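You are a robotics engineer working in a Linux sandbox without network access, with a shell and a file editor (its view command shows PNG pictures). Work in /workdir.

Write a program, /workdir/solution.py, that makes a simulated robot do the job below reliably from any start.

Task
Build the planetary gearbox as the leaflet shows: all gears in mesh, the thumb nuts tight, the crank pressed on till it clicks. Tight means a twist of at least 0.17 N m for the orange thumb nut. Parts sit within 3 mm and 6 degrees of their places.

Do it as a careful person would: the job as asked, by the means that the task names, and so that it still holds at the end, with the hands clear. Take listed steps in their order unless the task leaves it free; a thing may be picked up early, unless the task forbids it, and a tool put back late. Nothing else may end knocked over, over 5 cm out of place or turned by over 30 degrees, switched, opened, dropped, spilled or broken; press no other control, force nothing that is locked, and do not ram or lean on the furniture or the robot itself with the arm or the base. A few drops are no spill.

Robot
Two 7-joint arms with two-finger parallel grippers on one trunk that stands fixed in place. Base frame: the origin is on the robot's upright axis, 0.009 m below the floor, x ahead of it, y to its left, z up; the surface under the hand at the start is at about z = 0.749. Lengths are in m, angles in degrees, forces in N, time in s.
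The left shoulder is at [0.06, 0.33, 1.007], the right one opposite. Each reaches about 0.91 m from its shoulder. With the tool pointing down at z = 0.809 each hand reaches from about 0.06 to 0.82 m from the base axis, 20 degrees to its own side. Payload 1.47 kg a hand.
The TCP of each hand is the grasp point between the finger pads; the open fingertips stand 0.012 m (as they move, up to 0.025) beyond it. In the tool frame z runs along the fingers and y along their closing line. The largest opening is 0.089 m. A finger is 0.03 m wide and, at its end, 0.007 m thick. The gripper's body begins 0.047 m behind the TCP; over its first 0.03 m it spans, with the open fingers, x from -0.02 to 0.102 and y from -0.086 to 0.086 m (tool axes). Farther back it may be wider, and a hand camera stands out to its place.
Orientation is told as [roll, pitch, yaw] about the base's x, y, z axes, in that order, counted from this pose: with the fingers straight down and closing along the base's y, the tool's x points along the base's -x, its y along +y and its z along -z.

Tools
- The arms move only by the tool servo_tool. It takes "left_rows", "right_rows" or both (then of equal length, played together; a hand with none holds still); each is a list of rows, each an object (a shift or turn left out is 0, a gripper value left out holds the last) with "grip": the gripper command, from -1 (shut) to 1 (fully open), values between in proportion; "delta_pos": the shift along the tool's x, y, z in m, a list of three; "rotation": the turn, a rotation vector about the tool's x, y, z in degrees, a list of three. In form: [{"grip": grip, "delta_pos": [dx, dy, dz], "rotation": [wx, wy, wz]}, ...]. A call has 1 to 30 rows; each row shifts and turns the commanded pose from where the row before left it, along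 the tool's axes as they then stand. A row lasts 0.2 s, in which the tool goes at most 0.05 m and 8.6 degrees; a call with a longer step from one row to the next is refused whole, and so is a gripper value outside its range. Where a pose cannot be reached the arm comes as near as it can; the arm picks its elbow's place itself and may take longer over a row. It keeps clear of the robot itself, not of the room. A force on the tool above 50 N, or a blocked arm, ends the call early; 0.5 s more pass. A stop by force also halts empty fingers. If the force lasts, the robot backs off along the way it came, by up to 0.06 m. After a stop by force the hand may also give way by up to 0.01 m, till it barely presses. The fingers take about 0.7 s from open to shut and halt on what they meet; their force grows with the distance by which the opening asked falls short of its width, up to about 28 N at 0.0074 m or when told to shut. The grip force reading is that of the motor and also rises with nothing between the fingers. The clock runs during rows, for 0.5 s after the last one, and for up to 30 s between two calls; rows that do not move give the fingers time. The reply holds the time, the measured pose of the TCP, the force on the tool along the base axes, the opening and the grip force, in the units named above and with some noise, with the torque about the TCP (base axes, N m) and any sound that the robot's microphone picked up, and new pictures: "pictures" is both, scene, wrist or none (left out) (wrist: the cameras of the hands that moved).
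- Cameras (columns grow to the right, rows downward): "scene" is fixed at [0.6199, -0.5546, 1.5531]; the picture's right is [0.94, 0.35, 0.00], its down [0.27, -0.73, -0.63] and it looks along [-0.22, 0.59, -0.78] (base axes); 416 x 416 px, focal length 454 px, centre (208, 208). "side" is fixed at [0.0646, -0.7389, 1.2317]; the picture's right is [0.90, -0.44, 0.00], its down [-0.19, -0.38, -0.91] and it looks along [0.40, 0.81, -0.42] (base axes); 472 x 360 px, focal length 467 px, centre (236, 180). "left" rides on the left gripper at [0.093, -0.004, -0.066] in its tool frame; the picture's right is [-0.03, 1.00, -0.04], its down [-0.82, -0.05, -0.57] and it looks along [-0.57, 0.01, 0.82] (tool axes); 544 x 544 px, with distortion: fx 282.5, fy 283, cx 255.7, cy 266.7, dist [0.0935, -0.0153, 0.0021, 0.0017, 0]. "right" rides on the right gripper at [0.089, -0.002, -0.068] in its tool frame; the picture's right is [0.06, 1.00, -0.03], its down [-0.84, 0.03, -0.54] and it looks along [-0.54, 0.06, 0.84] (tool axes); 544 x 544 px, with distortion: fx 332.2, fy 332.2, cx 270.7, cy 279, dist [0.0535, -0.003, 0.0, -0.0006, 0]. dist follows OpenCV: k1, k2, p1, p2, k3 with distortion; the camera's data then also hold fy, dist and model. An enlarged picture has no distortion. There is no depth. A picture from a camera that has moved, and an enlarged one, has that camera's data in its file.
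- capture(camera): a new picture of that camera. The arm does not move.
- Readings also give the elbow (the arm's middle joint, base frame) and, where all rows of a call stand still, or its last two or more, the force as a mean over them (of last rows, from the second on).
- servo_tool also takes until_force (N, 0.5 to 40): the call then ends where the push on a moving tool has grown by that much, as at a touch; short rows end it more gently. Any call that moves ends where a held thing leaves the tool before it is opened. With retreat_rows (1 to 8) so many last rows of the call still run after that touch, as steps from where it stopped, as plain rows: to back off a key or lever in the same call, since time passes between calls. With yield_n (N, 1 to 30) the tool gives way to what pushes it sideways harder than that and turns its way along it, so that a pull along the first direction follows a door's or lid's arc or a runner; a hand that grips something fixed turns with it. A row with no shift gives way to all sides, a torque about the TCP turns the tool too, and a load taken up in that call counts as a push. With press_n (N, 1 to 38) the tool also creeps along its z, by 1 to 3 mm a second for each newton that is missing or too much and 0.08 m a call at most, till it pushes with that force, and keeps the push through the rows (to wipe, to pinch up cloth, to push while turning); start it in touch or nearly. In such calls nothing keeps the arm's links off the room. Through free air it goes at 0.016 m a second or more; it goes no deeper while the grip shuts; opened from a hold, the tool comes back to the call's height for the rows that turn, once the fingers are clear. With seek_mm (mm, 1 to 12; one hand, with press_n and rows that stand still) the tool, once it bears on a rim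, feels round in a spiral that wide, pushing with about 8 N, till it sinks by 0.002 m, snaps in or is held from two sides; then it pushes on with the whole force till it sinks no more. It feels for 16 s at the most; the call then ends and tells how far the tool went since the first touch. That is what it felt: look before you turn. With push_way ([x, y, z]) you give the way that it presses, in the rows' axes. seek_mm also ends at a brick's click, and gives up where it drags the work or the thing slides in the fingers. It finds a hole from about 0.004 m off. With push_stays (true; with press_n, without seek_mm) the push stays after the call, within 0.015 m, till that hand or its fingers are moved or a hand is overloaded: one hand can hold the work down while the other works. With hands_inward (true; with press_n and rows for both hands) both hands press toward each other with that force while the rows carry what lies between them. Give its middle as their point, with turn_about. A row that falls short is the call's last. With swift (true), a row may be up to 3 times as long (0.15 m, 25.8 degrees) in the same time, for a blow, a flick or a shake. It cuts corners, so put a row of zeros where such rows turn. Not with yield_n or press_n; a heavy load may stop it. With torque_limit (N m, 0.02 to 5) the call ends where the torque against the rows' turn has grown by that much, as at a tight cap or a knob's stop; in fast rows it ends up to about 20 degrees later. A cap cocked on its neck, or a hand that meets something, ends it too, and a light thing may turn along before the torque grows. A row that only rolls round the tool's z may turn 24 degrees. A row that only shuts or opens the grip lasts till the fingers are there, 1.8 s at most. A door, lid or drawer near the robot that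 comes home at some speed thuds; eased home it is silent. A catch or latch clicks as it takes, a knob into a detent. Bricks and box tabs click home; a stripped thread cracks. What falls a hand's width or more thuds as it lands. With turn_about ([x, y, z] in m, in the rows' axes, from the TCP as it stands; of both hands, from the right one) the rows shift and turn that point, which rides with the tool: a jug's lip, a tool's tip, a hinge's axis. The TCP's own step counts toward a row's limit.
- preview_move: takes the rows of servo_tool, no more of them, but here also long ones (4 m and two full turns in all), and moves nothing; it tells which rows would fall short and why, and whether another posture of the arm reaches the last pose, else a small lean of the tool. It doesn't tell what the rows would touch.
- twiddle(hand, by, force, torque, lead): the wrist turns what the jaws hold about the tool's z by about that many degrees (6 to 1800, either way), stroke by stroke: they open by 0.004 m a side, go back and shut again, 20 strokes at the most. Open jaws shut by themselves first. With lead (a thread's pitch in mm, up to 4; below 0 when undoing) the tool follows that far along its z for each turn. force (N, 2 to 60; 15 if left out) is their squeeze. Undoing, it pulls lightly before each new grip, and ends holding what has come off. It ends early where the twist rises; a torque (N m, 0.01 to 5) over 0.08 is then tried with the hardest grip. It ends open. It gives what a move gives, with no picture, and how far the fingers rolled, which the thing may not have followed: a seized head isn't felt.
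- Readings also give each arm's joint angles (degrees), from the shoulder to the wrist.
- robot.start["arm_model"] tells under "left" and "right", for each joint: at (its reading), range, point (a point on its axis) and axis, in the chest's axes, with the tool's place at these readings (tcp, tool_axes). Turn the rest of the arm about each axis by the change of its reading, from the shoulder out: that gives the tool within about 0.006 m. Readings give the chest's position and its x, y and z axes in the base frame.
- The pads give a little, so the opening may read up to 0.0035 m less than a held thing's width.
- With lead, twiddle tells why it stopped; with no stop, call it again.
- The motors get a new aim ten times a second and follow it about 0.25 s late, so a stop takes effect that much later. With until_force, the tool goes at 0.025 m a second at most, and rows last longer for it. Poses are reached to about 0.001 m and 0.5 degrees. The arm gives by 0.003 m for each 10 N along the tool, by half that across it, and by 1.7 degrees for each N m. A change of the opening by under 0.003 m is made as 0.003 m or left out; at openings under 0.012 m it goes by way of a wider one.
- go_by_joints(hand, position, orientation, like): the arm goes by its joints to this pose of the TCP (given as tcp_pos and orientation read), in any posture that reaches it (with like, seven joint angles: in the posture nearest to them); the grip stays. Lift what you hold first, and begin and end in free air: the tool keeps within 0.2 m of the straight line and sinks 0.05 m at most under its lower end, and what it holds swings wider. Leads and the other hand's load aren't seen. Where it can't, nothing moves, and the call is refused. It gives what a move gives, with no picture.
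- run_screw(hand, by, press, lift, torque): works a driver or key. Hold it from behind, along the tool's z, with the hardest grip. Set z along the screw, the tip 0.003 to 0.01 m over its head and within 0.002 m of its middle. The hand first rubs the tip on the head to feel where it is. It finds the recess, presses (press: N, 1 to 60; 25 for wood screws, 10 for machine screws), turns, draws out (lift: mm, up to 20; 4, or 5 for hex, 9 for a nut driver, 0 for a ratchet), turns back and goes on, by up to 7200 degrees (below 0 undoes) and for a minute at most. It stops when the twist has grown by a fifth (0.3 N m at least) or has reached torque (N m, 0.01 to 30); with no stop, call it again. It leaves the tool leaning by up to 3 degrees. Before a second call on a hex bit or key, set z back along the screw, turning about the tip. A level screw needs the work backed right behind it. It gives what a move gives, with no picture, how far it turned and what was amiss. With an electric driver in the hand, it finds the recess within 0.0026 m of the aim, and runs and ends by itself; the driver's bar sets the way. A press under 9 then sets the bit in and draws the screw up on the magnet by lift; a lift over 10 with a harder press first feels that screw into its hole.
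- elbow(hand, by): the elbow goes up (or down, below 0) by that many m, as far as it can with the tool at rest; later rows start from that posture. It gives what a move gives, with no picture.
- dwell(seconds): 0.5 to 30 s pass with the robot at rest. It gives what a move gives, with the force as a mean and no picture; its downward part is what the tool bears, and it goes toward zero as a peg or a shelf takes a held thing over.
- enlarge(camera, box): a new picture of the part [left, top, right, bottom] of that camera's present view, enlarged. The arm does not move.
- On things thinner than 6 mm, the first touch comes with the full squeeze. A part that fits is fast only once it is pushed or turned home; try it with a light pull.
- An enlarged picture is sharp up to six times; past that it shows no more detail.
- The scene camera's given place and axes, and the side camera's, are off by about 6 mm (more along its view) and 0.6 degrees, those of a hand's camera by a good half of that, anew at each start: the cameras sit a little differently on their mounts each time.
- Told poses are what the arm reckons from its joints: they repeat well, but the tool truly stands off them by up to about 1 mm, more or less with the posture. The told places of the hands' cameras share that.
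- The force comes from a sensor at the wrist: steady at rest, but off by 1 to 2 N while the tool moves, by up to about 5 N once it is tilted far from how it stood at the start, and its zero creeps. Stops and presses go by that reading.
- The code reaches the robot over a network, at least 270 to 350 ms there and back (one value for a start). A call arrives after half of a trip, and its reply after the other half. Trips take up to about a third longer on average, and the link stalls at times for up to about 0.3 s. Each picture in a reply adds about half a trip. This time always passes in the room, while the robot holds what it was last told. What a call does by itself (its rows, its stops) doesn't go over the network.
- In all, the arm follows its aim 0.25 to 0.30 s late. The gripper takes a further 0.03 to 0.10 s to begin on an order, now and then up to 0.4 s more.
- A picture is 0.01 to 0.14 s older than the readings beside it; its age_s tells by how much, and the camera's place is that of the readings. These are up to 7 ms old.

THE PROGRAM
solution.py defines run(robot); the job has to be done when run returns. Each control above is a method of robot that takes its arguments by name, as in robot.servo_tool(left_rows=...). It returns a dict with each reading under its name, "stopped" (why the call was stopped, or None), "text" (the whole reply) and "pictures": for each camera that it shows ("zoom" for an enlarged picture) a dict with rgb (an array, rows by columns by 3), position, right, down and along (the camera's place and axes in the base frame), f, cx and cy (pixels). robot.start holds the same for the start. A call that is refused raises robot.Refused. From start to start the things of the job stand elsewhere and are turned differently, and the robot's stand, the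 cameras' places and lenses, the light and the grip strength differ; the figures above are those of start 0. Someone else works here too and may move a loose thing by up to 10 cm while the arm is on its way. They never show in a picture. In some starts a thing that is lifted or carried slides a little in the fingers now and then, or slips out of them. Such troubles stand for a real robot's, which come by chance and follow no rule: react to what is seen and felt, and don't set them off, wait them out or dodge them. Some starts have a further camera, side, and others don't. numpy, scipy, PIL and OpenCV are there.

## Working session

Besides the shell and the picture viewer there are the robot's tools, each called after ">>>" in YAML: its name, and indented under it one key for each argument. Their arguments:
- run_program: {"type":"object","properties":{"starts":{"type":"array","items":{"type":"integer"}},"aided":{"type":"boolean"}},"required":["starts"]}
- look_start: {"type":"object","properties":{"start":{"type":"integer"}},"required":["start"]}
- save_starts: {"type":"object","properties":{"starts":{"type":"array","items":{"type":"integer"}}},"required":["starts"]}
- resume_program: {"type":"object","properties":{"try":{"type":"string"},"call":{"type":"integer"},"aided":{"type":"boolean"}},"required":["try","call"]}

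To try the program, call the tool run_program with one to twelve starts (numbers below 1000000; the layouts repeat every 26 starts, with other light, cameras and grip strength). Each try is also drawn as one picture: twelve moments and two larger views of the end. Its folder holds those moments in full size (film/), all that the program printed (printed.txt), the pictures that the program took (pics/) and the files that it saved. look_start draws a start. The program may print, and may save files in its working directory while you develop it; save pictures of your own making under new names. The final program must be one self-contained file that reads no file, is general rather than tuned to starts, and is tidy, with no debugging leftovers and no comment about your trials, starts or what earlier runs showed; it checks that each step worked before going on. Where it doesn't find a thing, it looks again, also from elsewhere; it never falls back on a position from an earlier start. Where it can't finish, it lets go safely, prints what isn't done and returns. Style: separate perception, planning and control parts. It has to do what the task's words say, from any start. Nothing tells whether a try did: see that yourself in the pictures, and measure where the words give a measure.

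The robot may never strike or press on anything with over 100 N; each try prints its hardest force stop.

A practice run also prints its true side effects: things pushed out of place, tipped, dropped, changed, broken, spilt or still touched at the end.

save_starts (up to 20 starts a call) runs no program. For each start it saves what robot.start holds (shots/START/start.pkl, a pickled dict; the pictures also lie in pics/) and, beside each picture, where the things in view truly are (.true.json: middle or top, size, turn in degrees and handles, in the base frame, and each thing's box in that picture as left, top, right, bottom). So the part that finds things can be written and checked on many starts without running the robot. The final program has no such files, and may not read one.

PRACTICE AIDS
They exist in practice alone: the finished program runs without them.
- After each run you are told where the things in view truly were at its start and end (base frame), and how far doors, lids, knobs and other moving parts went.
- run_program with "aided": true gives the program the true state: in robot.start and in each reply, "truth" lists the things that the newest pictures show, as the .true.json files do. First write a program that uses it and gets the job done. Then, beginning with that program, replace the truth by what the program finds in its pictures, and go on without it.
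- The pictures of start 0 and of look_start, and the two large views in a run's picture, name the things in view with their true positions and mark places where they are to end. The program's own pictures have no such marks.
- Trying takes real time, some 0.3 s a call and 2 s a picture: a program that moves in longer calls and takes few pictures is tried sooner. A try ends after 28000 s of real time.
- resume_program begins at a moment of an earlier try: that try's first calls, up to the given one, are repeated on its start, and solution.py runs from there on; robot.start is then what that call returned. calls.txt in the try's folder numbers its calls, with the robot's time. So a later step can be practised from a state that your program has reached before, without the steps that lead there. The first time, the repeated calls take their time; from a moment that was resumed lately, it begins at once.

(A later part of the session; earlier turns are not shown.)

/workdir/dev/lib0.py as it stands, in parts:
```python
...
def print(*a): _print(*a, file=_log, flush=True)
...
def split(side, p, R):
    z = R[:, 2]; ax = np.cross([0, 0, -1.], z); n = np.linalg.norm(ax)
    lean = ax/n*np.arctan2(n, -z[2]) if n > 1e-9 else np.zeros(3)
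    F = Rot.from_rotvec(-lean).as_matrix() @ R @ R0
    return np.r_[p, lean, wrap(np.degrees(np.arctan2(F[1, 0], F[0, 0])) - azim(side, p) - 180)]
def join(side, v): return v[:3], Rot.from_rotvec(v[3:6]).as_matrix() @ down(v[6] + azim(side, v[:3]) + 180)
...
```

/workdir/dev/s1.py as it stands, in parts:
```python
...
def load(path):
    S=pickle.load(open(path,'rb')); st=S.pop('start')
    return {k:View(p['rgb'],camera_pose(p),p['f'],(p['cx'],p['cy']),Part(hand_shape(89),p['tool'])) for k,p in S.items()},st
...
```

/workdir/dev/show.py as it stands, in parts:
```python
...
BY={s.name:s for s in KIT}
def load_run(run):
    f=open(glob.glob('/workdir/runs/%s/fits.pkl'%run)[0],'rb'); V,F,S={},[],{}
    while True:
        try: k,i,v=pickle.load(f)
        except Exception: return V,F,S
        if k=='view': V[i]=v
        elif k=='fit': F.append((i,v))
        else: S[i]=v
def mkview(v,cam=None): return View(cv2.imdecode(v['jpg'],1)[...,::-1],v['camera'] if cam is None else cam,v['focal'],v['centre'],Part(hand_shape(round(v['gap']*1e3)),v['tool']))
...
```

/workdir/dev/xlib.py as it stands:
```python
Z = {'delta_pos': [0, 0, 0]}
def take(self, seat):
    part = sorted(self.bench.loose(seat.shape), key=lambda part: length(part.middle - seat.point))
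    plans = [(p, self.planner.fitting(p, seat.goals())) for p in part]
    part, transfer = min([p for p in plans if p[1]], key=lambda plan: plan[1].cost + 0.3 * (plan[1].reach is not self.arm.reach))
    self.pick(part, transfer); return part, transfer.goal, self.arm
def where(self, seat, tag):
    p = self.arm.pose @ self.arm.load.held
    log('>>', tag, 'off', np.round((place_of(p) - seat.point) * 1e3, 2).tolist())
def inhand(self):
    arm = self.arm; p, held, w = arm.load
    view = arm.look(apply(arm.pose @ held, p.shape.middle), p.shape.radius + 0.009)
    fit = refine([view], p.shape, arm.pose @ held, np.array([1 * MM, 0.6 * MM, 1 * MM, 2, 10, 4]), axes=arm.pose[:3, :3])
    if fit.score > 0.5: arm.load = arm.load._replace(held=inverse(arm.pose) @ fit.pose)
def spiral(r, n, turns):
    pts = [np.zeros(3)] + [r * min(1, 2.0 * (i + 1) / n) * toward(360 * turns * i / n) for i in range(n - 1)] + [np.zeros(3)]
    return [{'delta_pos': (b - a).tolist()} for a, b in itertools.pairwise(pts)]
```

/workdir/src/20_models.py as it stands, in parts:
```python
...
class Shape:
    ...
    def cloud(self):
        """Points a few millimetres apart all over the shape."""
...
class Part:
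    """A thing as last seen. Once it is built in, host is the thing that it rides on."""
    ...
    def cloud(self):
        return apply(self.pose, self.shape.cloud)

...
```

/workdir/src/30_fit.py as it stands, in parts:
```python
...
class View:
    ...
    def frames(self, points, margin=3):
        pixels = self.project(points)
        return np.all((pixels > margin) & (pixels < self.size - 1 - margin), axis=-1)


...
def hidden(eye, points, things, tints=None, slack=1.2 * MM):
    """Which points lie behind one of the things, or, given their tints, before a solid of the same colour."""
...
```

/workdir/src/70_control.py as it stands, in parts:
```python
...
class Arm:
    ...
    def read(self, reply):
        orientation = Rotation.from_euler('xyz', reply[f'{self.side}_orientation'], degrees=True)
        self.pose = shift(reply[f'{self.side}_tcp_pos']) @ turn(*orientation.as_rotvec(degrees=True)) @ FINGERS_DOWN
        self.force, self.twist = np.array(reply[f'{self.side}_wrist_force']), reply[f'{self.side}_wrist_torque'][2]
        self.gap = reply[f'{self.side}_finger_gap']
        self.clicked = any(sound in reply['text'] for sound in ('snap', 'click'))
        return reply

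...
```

```bash
cd /workdir && cat src/80_job.py; cat dev/hook.py
```

```text
# ----------------------------------------------------------------------------------------------------------------
# The job: building
# ----------------------------------------------------------------------------------------------------------------

ATTEMPTS = 9
PRESS_FORCE = 40
PRESS_GAP = {BEARING: 15.5 * MM, CRANK: 0.0}  # the fingertips straddle a bearing's pin
THREAD_PITCH = 1 * MM
SNUG, TIGHT, TIGHT_ENOUGH = 0.06, 0.24, 0.2  # twists in N m; the job asks for 0.17


class Builder(Scout):
    def pick(self, part, transfer, refuge):
        arm = self.call(transfer.reach)
        self.find_part(part, part.pose @ transfer.grasp.tool)
        arm.open_to(transfer.opening)
        tool = part.pose @ transfer.grasp.tool
        self.go(raised(tool, part.cloud[:, 2].max() - tool[2, 3] + 0.04))
        if not arm.lower(tool, 4, step=5 * MM) and arm.height > tool[2, 3] + 1.5 * MM:
            self.fail(tool, 'the fingers met something')
        arm.shut()
        if abs(arm.gap - transfer.grasp.width) > 2.5 * MM:
            arm.open_to(transfer.opening)
            self.fail(tool, f'the {part.shape.name} is not between the fingers as planned')
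        held = shift(place_of(inverse(arm.pose) @ tool) * [1, 0, 1]) @ inverse(transfer.grasp.tool)
        arm.load = Load(part, held, arm.gap, refuge)
        self.find_load(AS_GRASPED)

    def let_go(self, spare=LETTING_GO):
        arm = self.arm
        self.bench.put(arm.load.part, arm.pose @ arm.load.held)
        arm.open_to(arm.load.width + spare)

    def set_down(self):
        """Puts what the hand holds on the bench. A part that is set down askew settles on its foot."""
        arm = self.arm
        part, held, _, goal = arm.load
        tool = goal @ inverse(held)
        self.go(raised(tool, 0.03))
        arm.lower(raised(tool, -0.5 * MM), 3, step=2.5 * MM)
        if not arm.holding:
            raise Setback(f'the {part.shape.name} has left the fingers')
        settles = 5 < tilt_of(goal) < 45
        self.let_go(2.5 * LETTING_GO if settles else LETTING_GO)
        if tilt_of(goal) < 45:
            part.pose = level([*place_of(part.pose)[:2], self.bench.table], yaw_of(part.pose))
        if settles:
            arm.back_off(arm.aim @ shift(-0.03 * UP))

    def shift_part(self, part, transfer):
        if transfer is None:
            raise Setback(f'the {part.shape.name} can not be got at')
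        self.pick(part, transfer, transfer.goal)
        self.set_down()

    def free_hand(self):
        """After a setback: sets down what the hand still holds, and looks for whatever has gone missing."""
        arm = self.arm
        if arm.holding:
            self.set_down()
        elif arm.load:
            self.bench.lose(arm.load.part, place_of(arm.pose @ arm.load.held))
            arm.load = None
        if self.bench.last_seen:
            self.search()

    def draw_base_near(self):
        """Moves the base a little if the arms can't work over all its studs."""
        for _ in range(ATTEMPTS):
            goal, blocking = self.planner.nearer_base()
            if not blocking:
                break
            self.shift_part(blocking[0], self.planner.relay(blocking[0], place_of(goal)))
        if goal is not None:
            self.shift_part(self.bench.base, self.planner.fitting(self.bench.base, [goal]))

    def fetch(self, seat):
        """Picks up a part for a seat, after standing it upright or bringing it nearer where that is needed."""
        bench, planner = self.bench, self.planner
        if not bench.loose(seat.shape):
            self.search()
        for _ in range(5):
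            parts = sorted(bench.loose(seat.shape), key=lambda part: length(part.middle - seat.point))
            astray = [part for part in parts if bench.is_on_base(part)]
            plans = [] if astray else [(part, planner.fitting(part, seat.goals())) for part in parts]
            plans = [(part, transfer) for part, transfer in plans if transfer]
            if plans:
                part, transfer = min(plans, key=lambda plan: plan[1].cost - 0.3 * (plan[1].reach is self.arm.reach))
                self.pick(part, transfer, part.pose)
                return part, transfer
            moves = ((part, planner.handier(part, seat.point)) for part in astray or parts)
            move = next((move for move in moves if move[1]), None)
            if move is None:
                break
            self.shift_part(*move)
        raise Setback(f'no {seat.shape.name} can be got at')

    def insert(self, seat, yaw):
        """Takes the held part over its seat, and eases it down till it is home or has to be pressed or screwed."""
        arm = self.arm
        self.go(level(seat.at_height(seat.hover), yaw) @ inverse(arm.load.held))
        self.find_load()
        self.find_gears()
        hover = level(seat.at_height(seat.hover), seat.yaw_near(yaw)) @ inverse(arm.load.held)
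        if length(place_of(hover) - place_of(arm.aim)) > 8 * MM:
            self.go(hover)
            self.find_load()
        if seat.shape.footprint < 0.06:
            self.find_pin(seat)
        start = seat.entry + 4 * MM
        for nudge in seat.nudges():
            if tilt_of(arm.load.held) < 174:
                break
            first, *lead, last = (pose @ nudge @ inverse(arm.load.held)
                                  for pose in seat.way_in(seat.yaw_near(yaw), start))
            arm.move(raised(first, max(0.0, arm.height - first[2, 3] - 5 * MM)), first, step=5 * MM, until_force=5)
            if all(arm.lower(pose) for pose in lead):
                arm.sink(last)
            height = seat.release + arm.height - last[2, 3]
            if arm.holding and seat.release - 2.8 * MM < height < seat.catch + 1.5 * MM:
                self.let_go()
                return
            if not seat.catch < height < seat.entry + 4 * MM:
                break
            start = height + 2.5 * MM
            arm.move(raised(arm.aim, 2.5 * MM))
            self.find_load()
        arm.back_off(raised(arm.aim, max(0.0, hover[2, 3] - arm.height)))
        self.fail(raised(hover, seat.release - seat.hover), f'the {seat.shape.name} does not go in')

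    def press_home(self, part, seat, tool):
        """Presses a part down its pin with the fingertips; in the grip it would slip and cock. The fingers come to
        their gap by opening, or they would take the load for a grasp and squeeze."""
        arm, gap = self.arm, PRESS_GAP[part.shape]
        reach_down = part.shape.height + fingertip(gap)
        over = placed(tool, place_of(part.pose) + (reach_down + 4 * MM) * UP)
        home = seat.point[2] + reach_down
        arm.back_off(over)
        arm.send([grip_row(max(gap - 3.5 * MM, 0)), grip_row(gap)])
        if not arm.lower(raised(over, home - over[2, 3] - 2 * MM), step=1.5 * MM):
            home += np.clip(arm.height - reach_down - part.pose[2, 3], -2 * MM, 2 * MM)
            arm.press(home - 5 * MM * (part.shape is CRANK), PRESS_FORCE)
        clicked = arm.clicked
        part.pose = raised(part.pose, seat.point[2] + max(arm.height - home, 0) - part.pose[2, 3])
        arm.back_off(raised(over, arm.height + 12 * MM - over[2, 3]))
        return clicked or part.shape is not CRANK

    def run_down(self, nut, seat, tool):
        """Turns a nut stroke by stroke till it is snug, and leaves the open fingers round it."""
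        arm, gap = self.arm, (HOLDS[NUT][0].width + 9) * MM
        back, onward = self.planner.swing_room(arm.reach, tool, gap, nut)
        stroke, way, angle = max(onward - back, NUT.period), nut.pose[2, 3] - seat.point[2], 0
        arm.lower(tool, 4, step=5 * MM)
        for turned_by in range(0, 10 * 360, stroke):
            start = raised(tool, -min(THREAD_PITCH * turned_by / 360, way))
            arm.roll(start @ turn(z=angle), back - angle, gap=gap)
            free = arm.roll(raised(start, -1.2 * THREAD_PITCH) @ turn(z=back), stroke, gap=0.0, torque_limit=SNUG)
            angle = back + (yaw_of(start @ turn(z=back)) - yaw_of(arm.pose) + 15) % 360 - 15
            if not free:
                arm.roll(arm.aim, -NUT.period * min(3, round((angle - back) / NUT.period)), gap=gap)
                return True
        arm.open_to(gap)
        return False

    def tighten(self):
        """Turns a snug nut on in small steps and tells whether it got tight. Where the whole gearbox begins to turn
        along, the hand bears down on it."""
        arm = self.arm
        gap, slack, twists = arm.gap, arm.twist, []
        arm.shut()
        while len(twists) < 15 and max(twists, default=0) < TIGHT:
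            arm.follow([raised(arm.aim, -3 * MM * (len(twists) == 10)) @ turn(z=4)] * 4)
            twists.append(arm.twist - slack)
        arm.open_to(gap)
        return max(twists) >= TIGHT_ENOUGH

    def fasten(self, part, seat, tool):
        """Presses or screws home a part that sits on its pin. Tells whether it was felt or heard to get there."""
        if part.shape is not NUT:
            return self.press_home(part, seat, tool)
        held = inverse(tool) @ part.pose
        tight = self.run_down(part, seat, tool) and self.tighten()
        part.pose = self.arm.pose @ held
        return tight

    def place(self, seat):
        """One attempt to fill a seat, or to finish what an earlier attempt has left."""
        part = seat.perched() if seat.transfer else None
        resumed = part is not None
        if not resumed:
            part, seat.transfer = self.fetch(seat)
            self.insert(seat, yaw_of(seat.transfer.goal))
        fast = seat.catch == seat.height
        if not fast:
            yaw = yaw_of(nearest_alike(part.shape, part.pose, seat.transfer.goal))
            tool = level(place_of(part.pose), yaw) @ seat.transfer.grasp.tool
            if resumed:
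                self.call(seat.transfer.reach).open_to(seat.transfer.grasp.width + LETTING_GO)
                self.go(raised(tool, 0.03))
            fast = self.fasten(part, seat, tool)
        self.inspect(part)
        if part.shape is NUT:
            self.find_gearbox()
        miss = place_of(part.pose) - seat.point
        if not fast or length(miss[:2]) > 5 * MM or abs(miss[2]) > 1.5 * MM or tilt_of(part.pose) > 4:
            raise Setback(f'the {part.shape.name} is not home')
        self.bench.settle(part, seat)

    def persist(self, step):
        """Does a step, and after each setback frees the hand and does it anew."""
        for attempts_left in reversed(range(ATTEMPTS)):
            try:
                self.free_hand()
                return step()
            except Setback:
                if not attempts_left:
                    raise

    def build_in(self, seat):
        self.persist(lambda: self.place(seat))

    def withdraw(self):
        """Sets down what the hand holds and takes it clear of the bench."""
        if self.arm.holding:
            self.persist(self.free_hand)
        self.park(self.arm)


def run(robot):
    builder = Builder(robot)
    try:
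        builder.survey()
        builder.persist(builder.draw_base_near)
        for seat in leaflet(builder.bench):
            builder.build_in(seat)
        print('The gearbox is built.')
    except (Setback, robot.Refused) as reason:
        print(f'Stopped, because {reason}. Not built in: {builder.bench.left_over()}.')
    try:
        builder.withdraw()
    except (Setback, robot.Refused) as reason:
        print(f'The hand may not be clear, because {reason}.')


# ======== development hook ========
import pickle, time, os, sys, traceback, builtins, base64, zlib
np.set_printoptions(precision=1, suppress=True, linewidth=220)
_log = open('log.txt', 'w'); _S = dict(calls=0, clock=0, views=0, job=None, t0=time.time(), seat=0)
def log(*a): builtins.print('%d/%.0f' % (_S['calls'], _S['clock']), *a, file=_log, flush=True)
def P_(p): return '(%.1f %.1f %.1f y%.1f t%.1f)' % (*(place_of(p)[:2] * 1e3), (p[2, 3] - (_S['job'].bench.table or 0)) * 1e3, yaw_of(p), min(tilt_of(p), 180 - tilt_of(p)))
def wrap_robot(robot):
    for name in ('servo_tool', 'enlarge', 'capture', 'twiddle', 'dwell', 'preview_move', 'go_by_joints', 'elbow'):
        def make(name, f):
            def g(**k):
                r = f(**k); _S['calls'] += 1; _S['clock'] = r.get('clock', _S['clock'])
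                if name == 'enlarge': _S['pic'] = r['pictures']['zoom']; _S['truth'] = r.get('truth'); return r
                side = k.get('hand') or ('left' if 'left_rows' in k else 'right')
                extra = [l for l in r['text'].split('\n') if l and not l.startswith(('left_', 'right_', 'chest', 'clock')) and 'joints allow' not in l]
                extra = [l.replace('the force on the tool changed by as much as was asked; the commanded pose now lies on the row\'s line, as far along as the tool got', 'TOUCH') for l in extra]
                if side + '_tcp_pos' in r:
                    log('    ', name[:5], side[0], len(k.get(side + '_rows', [])), {a: b for a, b in k.items() if 'rows' not in a and a != 'hand'} or '',
                        (np.array(r[side + '_tcp_pos']) - [0, 0, _S['job'].bench.table or 0]) * 1e3, np.array(r[side + '_orientation']), 'F', np.array(r[side + '_wrist_force']), 'T%.2f' % r[side + '_wrist_torque'][2], 'gap%.1f' % (r[side + '_finger_gap'] * 1e3), *extra, 'J', *np.round(r[side + '_joint angles']).astype(int))
                return r
            return g
        setattr(robot, name, make(name, getattr(robot, name)))
def traced(owner, name, show=None, before=None):
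    f = getattr(owner, name) if owner else globals()[name]
    def g(*a, **k):
        if before: before(*a, **k)
        r = f(*a, **k)
        if show: show(r, *a, **k)
        return r
    if owner: setattr(owner, name, g)
    else: globals()[name] = g
_fits = open('fits.pkl', 'wb')
def _looked(v, arm, *a, **k):
    _S['views'] += 1; v.id = _S['calls']
    pickle.dump(('view', v.id, dict(jpg=cv2.imencode('.jpg', _S['pic']['rgb'][..., ::-1], [1, 95, cv2.IMWRITE_JPEG_SAMPLING_FACTOR, 0x111111])[1], camera=v.camera, focal=v.focal, centre=v.centre + .5, tool=arm.pose, gap=arm.gap, side=arm.side, truth=_S['truth'], table=_S['job'].bench.table)), _fits); _fits.flush()
def _refined(r, views, shape, pose, spread, prior=None, axes=None, others=(), radius=None):
    if sys._getframe(2).f_code.co_name in ('<genexpr>', 'locate') and _S.get('in_locate'): return
    _note(r, views, shape, pose, others)
def _note(r, views, shape, pose, others):
    log('  fit', [v.id for v in views], shape.name, P_(r.pose), 'd', (place_of(r.pose) - place_of(pose)) * 1e3, 'dy%.1f' % wrap(yaw_of(r.pose) - yaw_of(pose), shape.period or 1e-3), 's%.2f' % r.score)
    pickle.dump(('fit', [v.id for v in views], dict(shape=shape.name, pose=r.pose, guess=pose, score=r.score, cameras=[v.camera for v in views], others=[(o.shape.name, o.pose) for o in others])), _fits); _fits.flush()
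def _located(r, view, shape, guesses, radius, spread, others=()):
    _S['in_locate'] = False; _note(r, [view], shape, guesses[0], others)
traced(Arm, 'look', _looked); traced(None, 'refine', _refined); traced(None, 'locate', _located, lambda *a, **k: _S.update(in_locate=True))
traced(None, 'calibrate', lambda r, v, p: log('CAL', len(v), place_of(r[0]) * 1e3, np.round(turn_of(r[0]), 2).tolist(), np.round(r[1] * 1e3, 2).tolist(), 'scatter %.2f' % r[2]))
def _desc(x):
    if isinstance(x, Part): return x.shape.name + P_(x.pose)
    if isinstance(x, Seat): return 'seat:' + x.shape.name + str((x.point - [0, 0, x.bench.table]) * 1e3)
    if isinstance(x, Transfer): return 'T(%s c%.1f open%.0f goal%s)' % ('L' if x.reach.shoulder[1] > 0 else 'R', x.cost, x.opening * 1e3, P_(x.goal))
    if isinstance(x, np.ndarray) and x.shape == (4, 4): return P_(x)
    return x.name if isinstance(x, Shape) else '%.4f' % x if isinstance(x, float) else getattr(x, 'side', '') if '<' in str(x) else str(x)[:40]
for _c in Builder.__mro__[:-1]:
    for _n, _f in list(vars(_c).items()):
        if callable(_f) and _n not in ('__init__', 'go', 'go_aloft', 'refit', 'stations', 'call', 'go_to_look', 'fail', 'neighbours', 'sight', 'persist', 'free_hand', 'find_gears', 'build_in', 'scan', 'fasten'):
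            traced(_c, _n, None, lambda self, *a, _n=_n, **k: log(_n.upper(), *map(_desc, a)))
traced(Bench, 'settle', None, lambda b, p, s: log('SEATED', p.shape.name, (place_of(p.pose) - s.point) * 1e3, 't%.1f' % tilt_of(p.pose)))
traced(Arm, 'sink', lambda r, *a, **k: log('SUNK %.1f' % (r * 1e3)))
Setback.__init__ = lambda self, *a: (log('SETBACK', *a), Exception.__init__(self, *a))[1]
def _dump(job):
    b = job.bench
    return dict(table=b.table, clutter=b.clutter.astype(np.float16), extent=b.extent, parts=[(p.shape.name, p.pose, b.parts.index(p.host) if p.host else None) for p in b.parts],
                arms=[(a.mount, a.mount_error, a.table, a.aim, a.load and (b.parts.index(a.load.part), a.load.held, a.load.width)) for a in job.arms], arm=job.arms.index(job.arm), seat=_S['seat'], start=_S['start'])
def checkpoint(job, *a):
    job.arm.robot.dwell(seconds=0.5)
    pickle.dump(('state', _S['calls'], _dump(job)), _fits); _fits.flush(); log('CHECKPOINT', _S['calls'], 'seat', _S['seat'], 'wall %.0f' % (time.time() - _S['t0']))
def _restore(job, d):
    b = job.bench; by = {s.name: s for s in KIT}
    b.table, b.clutter, b.extent = d['table'], d['clutter'].astype(float), d['extent']; b.parts = [Part(by[n], p) for n, p, h in d['parts']]
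    for p, (n, _, h) in zip(b.parts, d['parts']): p.host = None if h is None else b.parts[h]
    for a, v in zip(job.arms, d['arms']):
        a.mount, a.mount_error, a.table, a.aim, l = v; a.load = l and Load(b.parts[l[0]], *l[1:])
    job.arm = job.arms[d['arm']]
_init = Builder.__init__
def _init2(self, robot): _S['job'] = self; _init(self, robot)
Builder.__init__ = _init2
_build = Builder.build_in
def _build2(self, seat):
    if not (STATE and _S['seat'] < _S['state']['seat']):
        checkpoint(self)
        if _S['seat'] >= STOP: raise SystemExit
        (globals().get('experiment') or _build)(self, seat)
    _S['seat'] += 1
Builder.build_in = _build2
_run = run
def run(robot):
    wrap_robot(robot)
    if STATE:
        d = _S['state'] = pickle.loads(zlib.decompress(base64.b64decode(STATE))); _S['calls'] = d['calls']
        pics = {k: dict(p, rgb=np.zeros((544, 544, 3), np.uint8)) for k, p in d['start']['pictures'].items()}
        robot.start = {**d['start'], **robot.start, 'pictures': pics}
        Builder.survey = lambda self: _restore(self, d); Builder.draw_base_near = lambda self: None
    _S['start'] = dict(robot.start, pictures={k: dict(p, rgb=None) for k, p in robot.start['pictures'].items()}, truth=None, text='')
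    try: _run(robot)
    except SystemExit: pass
    except Exception: log(traceback.format_exc()); builtins.print('CRASH', traceback.format_exc()[-300:])
    log('END wall %.0f' % (time.time() - _S['t0']))
```

View /workdir/v/a.png

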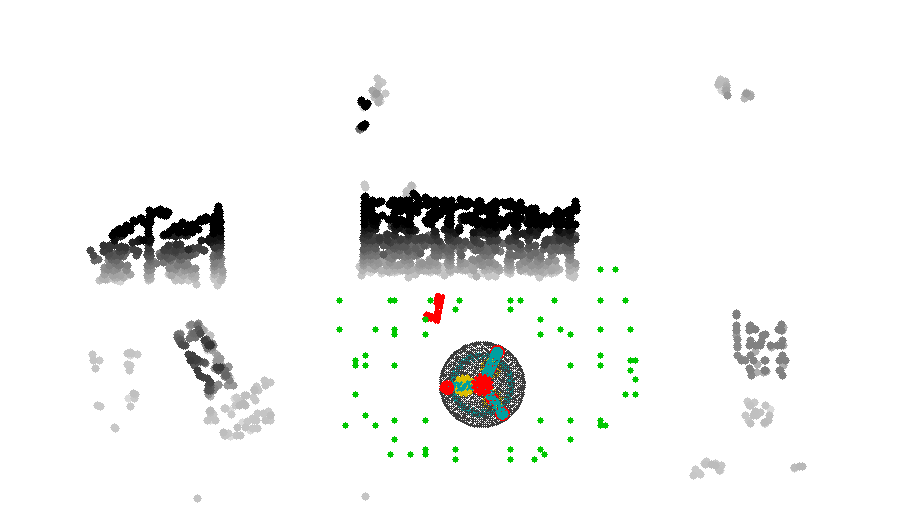

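```bash
cd /workdir && cat dev/st.py; cat dev/mk.py; cat dev/sub.py; cat dev/show.py; cat dev/L; cat dev/D; ls; ls dev
```

```text
exec(open('/workdir/dev/show.py').read().split("if __name__")[0])
def state(run,call=None):
    V,F,S=load_run(run); d=S[call or max(S)]; b=bench_from(d); return b,Planner(b,RS),V,F
def plot(b,extra=(),out='/workdir/v/a.png',k=700):
    im=np.full((int(1.05*k),int(1.8*k),3),255,np.uint8); px=lambda p:(int((0.9-p[1])*k),int((1.2-p[0])*k))
    for p in b.clutter[np.argsort(b.clutter[:,2])]: c=int(max(0,220-(p[2]-b.table)*1200)); cv2.circle(im,px(p),4,(c,c,c),-1)
    for q in b.parts:
        for p in q.cloud[::3]: cv2.circle(im,px(p),1,{RED:(0,0,255),TEAL:(160,160,0),YELLOW:(0,190,220),WHITE:(255,150,150),PLAIN:(60,60,60)}[q.shape.tint],-1)
    for p in extra: cv2.circle(im,px(p),3,(0,200,0),-1)
    cv2.imwrite(out,im); return im
"""mk.py [final] [stop=N] [from=runs/X:CALL] [exp=file]"""
import sys,glob,pickle,base64,zlib
o=dict(a.split('=') if '=' in a else (a,1) for a in sys.argv[1:])
s=''.join(open(f).read() for f in sorted(glob.glob('/workdir/src/*.py')))
if 'final' not in o:
    st=None
    if 'from' in o:
        d,c=o['from'].split(':'); f=open('/workdir/runs/'+d+'/fits.pkl','rb')
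        while True:
            k,i,v=pickle.load(f)
            if k=='state' and i==int(c): st=base64.b64encode(zlib.compress(pickle.dumps(dict(v,calls=i)))).decode(); break
    s+='\nSTOP = %s\nSTATE = %r\n'%(o.get('stop',99),st)+open('/workdir/dev/hook.py').read()
    if 'exp' in o: s+=open('/workdir/dev/xlib.py').read()+open(o['exp']).read()
compile(s,'solution.py','exec'); open('/workdir/solution.py','w').write(s)
import glob
def _p(f): return glob.glob('/workdir/src/%s*'%f)[0] if '/' not in f else f
def sub(f,a,b):
    p=_p(f); s=open(p).read(); assert s.count(a)==1,(s.count(a),a); open(p,'w').write(s.replace(a,b))
def between(f,a,b,new):
    """replaces from a up to (not including) b"""
    p=_p(f); s=open(p).read(); assert s.count(a)==1,(s.count(a),a); i=s.index(a); j=s.index(b,i+1) if b else len(s); open(p,'w').write(s[:i]+new+s[j:])
"""show.py RUN id id ... : overlays of the best fit per shape"""
exec(open('/workdir/dev/tools.py').read())
BY={s.name:s for s in KIT}
def load_run(run):
    f=open(glob.glob('/workdir/runs/%s/fits.pkl'%run)[0],'rb'); V,F,S={},[],{}
    while True:
        try: k,i,v=pickle.load(f)
        except Exception: return V,F,S
        if k=='view': V[i]=v
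        elif k=='fit': F.append((i,v))
        else: S[i]=v
def mkview(v,cam=None): return View(cv2.imdecode(v['jpg'],1)[...,::-1],v['camera'] if cam is None else cam,v['focal'],v['centre'],Part(hand_shape(round(v['gap']*1e3)),v['tool']))
def oth(f): return [Part(BY[n],p) for n,p in f['others']]
def picture(V,F,i,tag=''):
    fs=[(f,f['cameras'][ids.index(i)]) for ids,f in F if i in ids]
    fs=[x for x in fs if x[0]['score']>.45] or sorted(fs,key=lambda x:x[0]['score'])[-1:]
    v=mkview(V[i]); im=cv2.imdecode(V[i]['jpg'],1)
    for f,c in fs:
        v.camera=c
        for u in v.project(outline(v,BY[f['shape']],f['pose'],oth(f),1.5).points): cv2.circle(im,tuple(np.round(u*8).astype(int)),5,(255,0,255),-1,cv2.LINE_AA,3)
    return cv2.putText(im,tag+'%d '%i+' '.join('%s%.0f'%(f['shape'][:3],f['score']*100) for f,c in fs),(4,20),0,.7,(0,255,255),2,cv2.LINE_AA)
if __name__=='__main__':
    ims=[]
    for a in sys.argv[1:]:
        if 'start' in a: V,F,S=load_run(a); continue
        lo,hi=(a.split('-')*2)[:2]; ims+=[picture(V,F,i) for i in V if int(lo)<=i<=int(hi)]
    c=min(len(ims),3 if len(ims)<=6 else 4 if len(ims)<=12 else 6); mont(ims,c,min(544,1560//c))
#!/bin/bash
# L run from to [pattern]   (run: 027_start3 or 027_3)
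d=${1/_start/_}; d=${d/_/_start}; [[ $d == *start* ]] || d="$d*"
awk -F/ -v a=${2:-0} -v b=${3:-99999} '($1+0>=a && $1+0<=b)' /workdir/runs/$d/log.txt | grep -E "${4:-.}" | grep -v "dwell" | sed -E 's#^([0-9]+)/[0-9]+ #\1 #; s/ +/ /g; s/\[ /[/g; s/ \]/]/g; s/servo //; s/ J [-0-9 ]+$//; s/stopped in row ([0-9]+) \([a-z]+ hand\)/@\1/; s/; the commanded pose is now the measured one//; s/\{.until_force.: ([0-9.]+)\}/uf\1/; s/ T-?0\.0[0-4]//; s/ gap/ g/; s/fit \[[0-9]+\]/fit/' | cut -c1-${W:-170}
#!/usr/bin/env python3
"""D RUN : digest"""
import sys,glob,re
for d in sorted(glob.glob('/workdir/runs/%s*'%sys.argv[1]),key=lambda d:int(d.split('start')[1])):
    try: L=open(d+'/log.txt').read().split('\n')
    except Exception: print(d,'no log'); continue
    out=[]; n=0
    for l in L:
        c=l.split('/')[0]
        if ' SEATED' in l: n+=1
        if 'SETBACK' in l: out.append('%s[%d]:%s'%(c,n,l.split('SETBACK ')[1].replace('the ','')))
        if 'Traceback' in l: out.append('CRASH '+' '.join(x.strip() for x in L[-7:-2])[:300])
    end=[l for l in L if 'END' in l]
    print(d.split('_')[-1],'seated',n,end[-1].replace(' END','') if end else '', 'relays',sum('SHIFT_PART' in l for l in L),'|','; '.join(out)[:int(sys.argv[2]) if len(sys.argv)>2 else 700])
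dev
pics
runs
shots
solution.py
src
src_old
start0
v
D
L
T
cal0.pkl
cranks.py
e1.py
e2.py
e3.py
e4.py
far.py
hook.py
lib0.py
meas.py
meas2.py
meas3.py
mk.py
mont.py
opt.py
p1.py
s1.py
s2.py
show.py
st.py
sub.py
t1.py
tools.py
x1.py
x2.py
x3.py
x4.py
xlib.py
```

```bash
cd /workdir && dev/T 030 | cut -c1-200 | head -50; dev/D 030 300
```

```text
start0 555 strokes 1 stops 1 -1 4 5 4 15 12 15 13 17 19 23 -2
start0 607 strokes 9 stops 1 -4 6 6 11 11 13 10 11 16 20 9 29 -2
start0 659 strokes 8 stops 1 -1 12 10 18 14 18 23 18 24 11 31 5
start2 561 strokes 5 stops 1 -1 3 7 5 7 15 8 18 21 27 0
start2 660 strokes 4 stops 1 -5 3 -1 10 9 9 11 5 16 29 1
start2 759 strokes 6 stops 1 -3 8 -4 12 -8 6 18 23 19 11 21 29 1
start4 537 strokes 3 stops 1 0 -1 -6 8 -4 0 16 9 17 25 1
start4 674 strokes 2 stops 1 6 3 10 -1 12 10 16 14 13 14 21 34 0
start4 818 strokes 2 stops 1 8 2 14 5 7 4 15 13 18 18 23 40 1
start5 514 strokes 8 stops 1 0 4 6 5 8 10 11 17 18 24 0
start5 574 strokes 8 stops 1 0 3 12 11 12 14 16 14 19 20 26 0
start5 833 strokes 1 stops 1 -1 0 2 2 2 11 18 18 8 30 1
start7 517 strokes 8 stops 1 3 1 5 10 12 9 20 17 6 17 9 25 -1
start7 604 strokes 1 stops 1 5 3 5 0 15 21 24 -1
start0 seated 18 793/1443 wall 3970 relays 2 | 491[15]:thumb nut is not home; 520[15]:thumb nut is not home; 549[15]:thumb nut is not home; 720[18]:crank is not home; 729[18]:crank is not home; 738[18]:crank is not home; 747[18]:crank is not home; 756[18]:crank is not home; 765[18]:crank is not home; 774[18]:crank is not home; 783[18]:crank is n
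start1 seated 7 381/670 wall 749 relays 0 | 289[7]:arm stopped on its way; 300[7]:arm stopped on its way; 311[7]:arm stopped on its way; 322[7]:arm stopped on its way; 333[7]:arm stopped on its way; 344[7]:arm stopped on its way; 355[7]:arm stopped on its way; 366[7]:arm stopped on its way; 377[7]:arm stopped on its way
start2 seated 18 942/1716 wall 4162 relays 3 | 520[15]:thumb nut is not home; 548[15]:thumb nut is not home; 617[16]:thumb nut is not home; 649[16]:thumb nut is not home; 716[17]:thumb nut is not home; 744[17]:thumb nut is not home; 780[18]:crank is not where it was; 822[18]:no crank can be got at; 839[18]:no crank can be got at; 856[18]:no cran
start3 seated 6 444/766 wall 954 relays 0 | 163[2]:bearing has left fingers; 279[6]:planet gear has left fingers; 319[6]:planet gear does not go in; 336[6]:planet gear does not go in; 353[6]:planet gear does not go in; 371[6]:planet gear does not go in; 389[6]:planet gear does not go in; 406[6]:planet gear does not go in; 407[6]:planet gear h
start4 seated 18 837/1551 wall 4905 relays 0 | 325[9]:sun gear is not where it was; 498[15]:thumb nut is not home; 527[15]:thumb nut is not home; 606[16]:thumb nut is not home; 639[16]:thumb nut is not home; 666[16]:thumb nut is not home; 756[17]:thumb nut is not home; 783[17]:thumb nut is not home; 810[17]:thumb nut is not home; 836[18]:no cran
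start5 seated 18 955/1654 wall 4499 relays 3 | 494[15]:thumb nut is not home; 632[17]:thumb nut is not home; 659[17]:thumb nut is not home; 686[17]:thumb nut is not home; 715[17]:thumb nut is not home; 746[17]:thumb nut is not home; 773[17]:thumb nut is not home; 800[17]:thumb nut is not home; 827[17]:thumb nut is not home; 882[18]:crank is not 
start7 seated 17 772/1412 wall 3405 relays 9 | 599[16]:thumb nut is not home; 678[17]:thumb nut is not home; 704[17]:thumb nut is not home; 717[17]:thumb nut is not where it was; 726[17]:thumb nut is not where it was; 734[17]:thumb nut is not where it was; 746[17]:arm stopped on its way; 750[17]:thumb nut is not where it was; 761[17]:thumb nut i
start8 seated 2 337/553 wall 739 relays 1 | 165[2]:bearing is not between fingers as planned; 180[2]:bearing does not go in; 228[2]:bearing is not home; 247[2]:bearing is not home; 266[2]:bearing is not home; 285[2]:bearing is not home; 304[2]:bearing is not home; 323[2]:bearing sits badly in fingers; 333[2]:bearing sits badly in fingers
```

```bash
cd /workdir && grep CHECKPOINT runs/030_start5/log.txt | awk '{print $1,$5,$7}' | tr '\n' ';'; echo; c=$(grep "CHECKPOINT.*seat 15" runs/030_start5/log.txt | awk '{print $3}'); W=210 dev/L 030_5 $((c+8)) $((c+62))
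```

```text
99/140 0 133;132/187 1 187;150/215 2 220;173/252 3 264;202/293 4 323;231/336 5 381;250/375 6 427;271/408 7 472;291/439 8 514;321/495 9 584;351/561 10 665;370/592 11 718;389/625 12 765;408/657 13 811;425/686 14 854;454/731 15 1000;530/894 16 1824;591/1040 17 2399;849/1493 18 4335;
462 l 9 [638.8 225.2 133.8] [0.5 0.4 -147.7] F [0.1 0.1 0.2] g24.0
462 FIND_LOAD
463 fit thumb nut (638.5 224.3 104.9 y17.5 t0.5) d [0. -0.3 0.1] dy0.3 s0.91
463 FIND_GEARBOX
464 fit bridge (569.8 203.5 56.1 y17.1 t0.0) d [-1. 0.3 -0.] dy-0.1 s0.92
464 FIND_PIN seat:thumb nut[637.6 224.4 65.3]
465 fit stud (637.9 223.9 61.0 y0.0 t0.0) d [0.2 -0.5 0.] dy0.0 s0.98
466 l 7 uf5 [637.7 224.5 107.7] [0.5 0.4 -147.7] F [0.1 -0.1 0.1] g24.0
467 l 14 uf2.2 [638.2 224.4 99.7] [0.2 0. -148.2] F [0.5 -0.2 0.5] g24.0 @9: TOUCH
468 l 7 uf2.2 [638.2 224.4 99.7] [0.2 0. -148.2] F [0.5 -0.1 0.6] g24.0 @3: TOUCH
468 SUNK 5.7
468 LET_GO
469 l 1 [638.2 224.4 99.7] [0.2 0. -148.2] F [0.3 0. 0.] g31.2
469 RUN_DOWN thumb nut(637.9 223.9 71.0 y17.0 t0.2) seat:thumb nut[637.9 223.9 65.3] (637.9 223.9 100.1 y32.0 t0.0)
470 l 1 uf4 [638.2 224.4 99.7] [0.2 0. -148.2] F [0.1 0.1 0.1] g31.2
471 l 6 [637.8 224. 100.2] [0.3 -0.1 -58.] F [0.1 0.1 0.4] g34.5
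472 l 14 {'torque_limit': 0.06} [637.9 224.4 99.7] [0. -0.1 139.1] F [0.7 1. 0.4] g24.0 @11: the torque grew by the amount asked
473 l 6 [638.1 224.4 99.8] [0. 0. -130.4] F [0.2 0.3 0.3] g33.3
473 TIGHTEN
474 l 1 [638.2 224.2 99.4] [0. 0. -130.6] F [0.3 -0.2 0.2] g24.0
475 l 4 [638.2 224.2 99.4] [0. 0. -134.6] F [0.3 -0.2 -0.1] g24.0
476 l 4 [638.2 224.2 99.4] [0. 0. -138.8] F [0.4 0. 0.3] g24.0
477 l 4 [638.2 224.2 99.4] [0. 0. -142.9] F [-0.1 0.2 0.2] g24.0
478 l 4 [638.2 224.2 99.4] [0. 0. -146.7] F [0.1 -0.1 0.2] g24.0
479 l 4 [638.2 224.2 99.4] [0. 0. -150.8] F [0.3 -0.3 0.2] g24.0
480 l 4 [638.2 224.2 99.3] [0. 0. -154.7] F [0.1 -0.1 0.3] g24.0
481 l 4 [638.2 224.2 99.3] [0. 0. -158.7] F [0.3 0.1 0.] g24.0
482 l 4 [638.2 224.2 99.3] [0. 0. -162.6] F [-0.1 -0.3 0.2] g24.0
483 l 4 [638.2 224.2 99.3] [0.1 0. -166.8] F [0.2 -2.4 0.1] g24.0
484 l 4 [638.2 224.2 99.3] [0.1 0. -170.7] F [0. -1.2 0.2] g24.0
485 l 4 [638.2 224.2 99.3] [0.1 0. -174.5] F [-2.3 -0.8 5.5] g24.0
486 l 4 [638.2 224.3 99.3] [0.1 0. -178.6] F [-2.4 -0.1 5.7] g24.0
487 l 4 [638.2 224.3 99.3] [0.1 0. 177.2] F [-2.6 -0.2 5.3] g24.0
488 l 4 [638.2 224.3 99.2] [0.1 0.1 173.5] F [-2.4 -0.4 5.1] g24.0
489 l 4 [638.2 224.3 99.2] [0.1 0.1 169.2] F [-2.6 0.2 5.2] g24.0
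490 l 1 [638.2 224.3 99.2] [0.1 0.1 169.2] F [0.1 0. 0.1] g33.3
490 INSPECT thumb nut(638.2 224.2 70.1 y-25.8 t0.2)
492 l 3 [580. 234.5 172.9] [0.1 0.3 169.2] F [0.1 -0.6 0.4] g33.3
493 fit [491, 493] thumb nut (637.9 224.0 70.7 y-26.0 t0.1) d [0.1 0. 0.6] dy-0.2 s0.97
493 FIND_GEARBOX
494 fit bridge (569.4 203.8 56.1 y17.0 t0.0) d [-0.6 0.8 -0.] dy-0.2 s0.87
494 SETBACK the thumb nut is not home
494 PLACE seat:thumb nut[637.3 224.5 65.3]
495 l 1 [579.9 234.6 172.7] [0.1 0.1 169.2] F [0.1 -0.1 0.] g30.5
496 l 4 [638.1 224.4 129.2] [-0.1 -0.1 -160.8] F [0.3 0.2 -0.1] g30.5
496 RUN_DOWN thumb nut(637.9 224.0 70.7 y-26.0 t0.1) seat:thumb nut[637.3 224.5 65.3] (637.9 224.0 99.8 y19.0 t0.0)
497 l 6 uf4 [638. 224.8 100.] [0. 0. -160.9] F [0.3 -0.2 0.1] g30.5
498 l 8 [638.2 224.4 100.3] [0.3 0. -41.1] F [0.1 -0.2 0.2] g33.3
499 l 14 {'torque_limit': 0.06} [637.6 224.4 99.] [-0.1 -0.1 49.1] F [0.7 0.9 0.6] g24.0
500 l 14 [637.7 224.2 99.4] [0.2 -0.1 -40.6] F [0.1 0.2 0.1] g33.3
501 l 14 {'torque_limit': 0.06} [637.6 224. 98.4] [0. -0.2 48.7] F [0.2 0.9 2.7] g24.0
502 l 14 [637.4 223.7 98.8] [0.2 -0.1 -41.] F [0.1 -0.1 0.2] g33.3
503 l 14 {'torque_limit': 0.06} [637.7 224.1 98.] [-0.2 -0.1 48.7] F [-0.1 0.5 3.2] g24.0
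504 l 14 [637.8 224. 97.6] [0. 0. -41.] F [0.2 -0.1 0.2] g33.3
505 l 14 {'torque_limit': 0.06} [637.9 223.9 97.3] [-0.1 0. 48.8] F [0.1 0.4 2.7] g24.0
506 l 14 [638. 223.8 97.2] [0. 0. -40.9] F [0.4 0.2 0.4] g33.3
507 l 14 {'torque_limit': 0.06} [637.7 224.1 95.8] [0. -0.2 48.9] F [1. 0.2 0.4] g24.0
508 l 14 [637.3 224.8 95.8] [0.2 0. -40.6] F [0.4 0.3 -0.1] g33.3
509 l 14 {'torque_limit': 0.06} [637.6 223.8 95.2] [0. -0.2 48.9] F [-0.1 0.5 2.9] g24.0
510 l 14 [637.5 224.2 94.8] [0.1 0. -41.1] F [0.2 0.1 0.2] g33.3
511 l 14 {'torque_limit': 0.06} [637.4 223.9 94.1] [0. 0.1 48.9] F [-0.2 0.4 0.5] g24.0
512 l 14 [637.6 223.6 94.4] [-0.1 -0.1 -40.7] F [0.1 -0.2 0.] g33.3
513 l 14 {'torque_limit': 0.06} [637.7 224.4 94.5] [-0.1 -0.1 -77.2] F [0. 0.4 0.5] T-0.05 g24.0 @5: the torque grew by the amount asked
514 l 4 [637.6 224.1 94.7] [-0.1 -0.2 -47.1] F [-0.2 -0.1 0.1] g33.3
514 TIGHTEN
515 l 1 [637.7 224.3 94.6] [-0.2 -0.2 -47.2] F [0.6 -0.2 0.] g24.0
516 l 4 [637.7 224.3 94.6] [-0.2 -0.2 -50.9] F [1.8 0.7 0.3] g24.0
```

```bash
cd /workdir && ls runs | tail -12; cat dev/x4.py; cat dev/xlib.py; grep " J " runs/031*/log.txt | sed -E 's/ +/ /g' | cut -c1-220 | head -30; cat dev/tools.py
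```

```text
027_start5
028_start1
029_start1
030_start0
030_start1
030_start2
030_start3
030_start4
030_start5
030_start7
030_start8
031_start1
def run(robot):
    out=open('log.txt','w')
    arm=Arm(robot,'right'); arm.move(hand_pose([0.5,-0.2,0.95],180))
    def t(tag,row,n=30,k=2,**o):
        p=arm.pose
        for i in range(k): arm.send([row]*n,**o)
        d=inverse(p)@arm.pose
        builtins.print(tag,row,o,'want',np.round(np.array(row.get('delta_pos',[0,0,0]))*n*k*1e3,2),np.array(row.get('rotation',[0,0,0]))*n*k,'got',np.round(place_of(d)*1e3,1),np.round(turn_of(d),1),file=out,flush=True)
    for o in ({},{'until_force':2.2}):
        for v in (0.04,-0.06,0.14,-0.16,1.154,-1.154): t('',{'delta_pos':[v*MM,0,v*MM]},**o)
        for v in (0.04,-0.06,0.14): t('',{'rotation':[0,v,v]},**o)
Z = {'delta_pos': [0, 0, 0]}
def take(self, seat):
    part = sorted(self.bench.loose(seat.shape), key=lambda part: length(part.middle - seat.point))
    plans = [(p, self.planner.fitting(p, seat.goals())) for p in part]
    part, transfer = min([p for p in plans if p[1]], key=lambda plan: plan[1].cost + 0.3 * (plan[1].reach is not self.arm.reach))
    self.pick(part, transfer); return part, transfer.goal, self.arm
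def where(self, seat, tag):
    p = self.arm.pose @ self.arm.load.held
    log('>>', tag, 'off', np.round((place_of(p) - seat.point) * 1e3, 2).tolist())
def inhand(self):
    arm = self.arm; p, held, w = arm.load
    view = arm.look(apply(arm.pose @ held, p.shape.middle), p.shape.radius + 0.009)
    fit = refine([view], p.shape, arm.pose @ held, np.array([1 * MM, 0.6 * MM, 1 * MM, 2, 10, 4]), axes=arm.pose[:3, :3])
    if fit.score > 0.5: arm.load = arm.load._replace(held=inverse(arm.pose) @ fit.pose)
def spiral(r, n, turns):
    pts = [np.zeros(3)] + [r * min(1, 2.0 * (i + 1) / n) * toward(360 * turns * i / n) for i in range(n - 1)] + [np.zeros(3)]
    return [{'delta_pos': (b - a).tolist()} for a, b in itertools.pairwise(pts)]
import glob,pickle,time,sys,os
exec(''.join(open(f).read() for f in sorted(glob.glob('/workdir/src/*.py'))))
np.set_printoptions(precision=2,suppress=True,linewidth=200)
def draw(view,fits,text='',others=()):
    im=np.clip(view.rgb,0,255).astype(np.uint8)[...,::-1].copy()
    for shape,pose in fits:
        o=outline(view,shape,pose,others)
        for u in view.project(o.points): cv2.circle(im,tuple(np.round(u*8).astype(int)),6,(255,0,255),-1,cv2.LINE_AA,3)
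    cv2.putText(im,text,(4,18),0,0.6,(0,255,255),1,cv2.LINE_AA); return im
def mont(ims,cols,size,out='/workdir/v/a.png'):
    ims=[cv2.resize(i,(size,size),interpolation=cv2.INTER_AREA) for i in ims]
    while len(ims)%cols: ims.append(ims[0]*0)
    cv2.imwrite(out,np.vstack([np.hstack(ims[i:i+cols]) for i in range(0,len(ims),cols)]))
RS=[Reach(np.array([.06,.33*s,1.007])) for s in (1,-1)]
def bench_from(d):
    by={s.name:s for s in KIT}; b=Bench(); b.table,b.clutter,b.extent=d['table'],d['clutter'].astype(float),d['extent']; b.parts=[Part(by[n],p) for n,p,h in d['parts']]
    for p,(n,_,h) in zip(b.parts,d['parts']): p.host=None if h is None else b.parts[h]
    return bgrep: runs/031*/log.txt: No such file or directory
```

```bash
cd /workdir && cat solution.py | head -40; cat runs/031_start1/printed.txt | cut -c1-250; grep CHECKPOINT runs/030_start1/log.txt | awk '{print $1,$3,$5}' | tr '\n' ';'; python3 - <<'E'
import pickle,numpy as np
np.set_printoptions(precision=3,suppress=True,linewidth=200)
s=pickle.load(open('/workdir/shots/0/start.pkl','rb'))
for k,v in s['arm_model']['left'].items(): print(k,np.array(v).round(4).tolist())
print(s['arm_model']['right']['axis'])
E
```

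```text
import numpy as np
def run(robot):
    def p(t,r): print(t,r.get('clock'),r.get('left_tcp_pos'),r.get('left_joint angles'),r.get('left_elbow'),[l for l in r['text'].split('\n') if l and not l.startswith(('left_','right_','chest','clock'))])
    r=robot.start; p('start',r)
    r=robot.servo_tool(left_rows=[{'delta_pos':[0,0,-0.04]}]*3); p('up',r)
    q=np.array(r['left_joint angles']); like=[33,-q[1] if abs(q[0])>100 else q[1],0,q[3],0,q[5],q[6]]
    r=robot.go_by_joints(hand='left',position=list(r['left_tcp_pos']),orientation=list(r['left_orientation']),like=[float(x) for x in like]); p('joints',r)
start 490.2 [0.6148, -0.0319, 0.8664] [175.4, -78.9, -88.6, 66.0, -80.5, 95.3, -10.8] [0.3512, 0.3011, 1.065] ['left hand out of reach, approached as far as the arm can: row 8 (row 8: joint 1 at its end (1 is at the shoulder); short by 0.03 m and 1.0
up 491.4 [0.6149, -0.0301, 0.8758] [175.3, -78.0, -88.2, 65.6, -79.9, 95.9, -10.6] [0.3498, 0.301, 1.069] ['left hand out of reach, approached as far as the arm can: row 1 (row 1: joint 1 at its end (1 is at the shoulder); short by 0.03 m and 0.0 deg
Traceback (most recent call last):
  File "solution.py", line 7, in run
    r=robot.go_by_joints(hand='left',position=list(r['left_tcp_pos']),orientation=list(r['left_orientation']),like=[float(x) for x in like]); p('joints',r)
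Refused: it found no way there; nothing moved
106/162 106 0;141/220 141 1;160/259 160 2;183/304 183 3;212/349 212 4;242/396 242 5;260/436 260 6;280/470 280 7;at [62.99, -26.13, -23.85, 116.57, -10.26, 87.64, -138.21]
range [[-175.0, 175.0], [-116.0, 118.0], [-175.0, 175.0], [-3.0, 181.0], [-175.0, 175.0], [-95.0, 178.0], [-175.0, 175.0]]
point [[0.06, 0.33, 0.0], [0.06, 0.33, 0.0], [0.0014, 0.445, 0.2631], [0.0399, 0.4162, 0.2842], [0.3067, 0.1964, 0.3462], [0.3067, 0.1964, 0.3462], [0.3633, 0.1458, 0.2492]]
axis [[0.0, 0.0, -1.0], [0.891, 0.4541, 0.0], [0.2, -0.3923, -0.8978], [0.6501, 0.7387, -0.178], [-0.7451, 0.6656, 0.0414], [0.6662, 0.7458, -0.0001], [0.0001, 0.0, 1.0]]Traceback (most recent call last):
  File "<stdin>", line 4, in <module>
numpy._core._exceptions._UFuncOutputCastingError: Cannot cast ufunc 'multiply' output from dtype('float64') to dtype('bool') with casting rule 'same_kind'
```

```bash
cd /workdir && cat > dev/g1.py <<'E'
exec(open('/workdir/dev/st.py').read())
for run in ('030_start0','030_start2','030_start4','030_start5','030_start7'):
    V,F,S=load_run(run); out=[]
    ids={int(l.split('/')[0])+1 for l in open('/workdir/runs/%s/log.txt'%run) if 'FIND_GEARBOX' in l}
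    for i,f in F:
        if i[0] in ids and f['shape'] in ('bridge','ring gear','gearbox base'):
            v=mkview(V[i[0]]); c=Part(BY[f['shape']],f['guess']).cloud[::10]
            fr=v.frames(c); vis=fr&~hidden(v.eye,c,[v.hand])
            out.append('%s%d/%d:%d'%(f['shape'][0],fr.mean()*100,vis.mean()*100,f['score']*100))
    print(run[4:],' '.join(out))
E
python3 dev/g1.py
```

```text
start0 g99/96:81 g96/96:69 g100/91:84 g96/96:81 g100/90:80 g99/96:77 r100/100:73 r100/100:75 r100/85:74 r100/95:78 r100/77:88 r100/78:79 r100/79:82 r100/88:79 b100/90:87 b100/66:93 b99/99:92 b79/79:84 b100/100:85 b98/92:85 b85/85:88 b82/82:82 b83/83:90 b89/89:81 b100/88:73
start2 g100/97:71 g94/94:73 g100/88:79 g93/93:80 g100/89:71 g98/92:77 r100/89:82 r100/82:78 r100/83:79 r100/97:78 r72/72:73 r100/77:84 r100/77:83 r100/90:80 b100/93:85 b86/86:84 b100/94:84 b100/97:83 b100/90:83 b83/83:89 b66/66:77 b78/78:82 b19/19:93 b100/67:92 b82/82:85 b75/75:85 b100/100:71
start4 g100/96:63 g99/99:73 g99/99:73 g93/93:79 g100/89:83 g97/92:77 r100/81:77 r100/86:79 r100/100:71 r100/93:79 r100/100:67 r66/66:84 r100/75:87 r100/100:58 b100/78:96 b100/62:82 b100/100:91 b91/91:93 b98/98:91 b99/99:86 b100/100:85 b100/89:90 b56/56:77 b100/100:82 b100/71:93 b100/100:82 b99/99:77 b86/86:90 b100/100:73
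start5 g98/95:80 g92/92:65 g100/89:81 g92/92:77 g91/91:81 g98/93:71 r99/99:71 r100/88:80 r100/88:78 r100/98:72 r100/79:80 r64/64:79 r100/75:86 r100/90:80 b100/96:95 b100/64:91 b100/100:87 b89/89:84 b82/82:81 b58/58:80 b91/91:67 b72/72:76 b68/68:63 b56/56:72 b73/73:83 b71/71:79 b39/39:78 b100/100:75 b50/50:90 b84/84:80 b100/94:76
start7 g100/96:78 g96/96:67 g100/88:82 g96/96:75 g100/88:80 g99/94:69 r100/84:74 r100/81:79 r100/85:80 r100/97:77 r100/76:85 r77/77:70 r100/76:83 r100/100:65 b100/94:92 b100/64:81 b78/78:63 b82/82:86 b99/97:80 b84/84:89 b86/86:85 b27/27:95 b21/21:92
```

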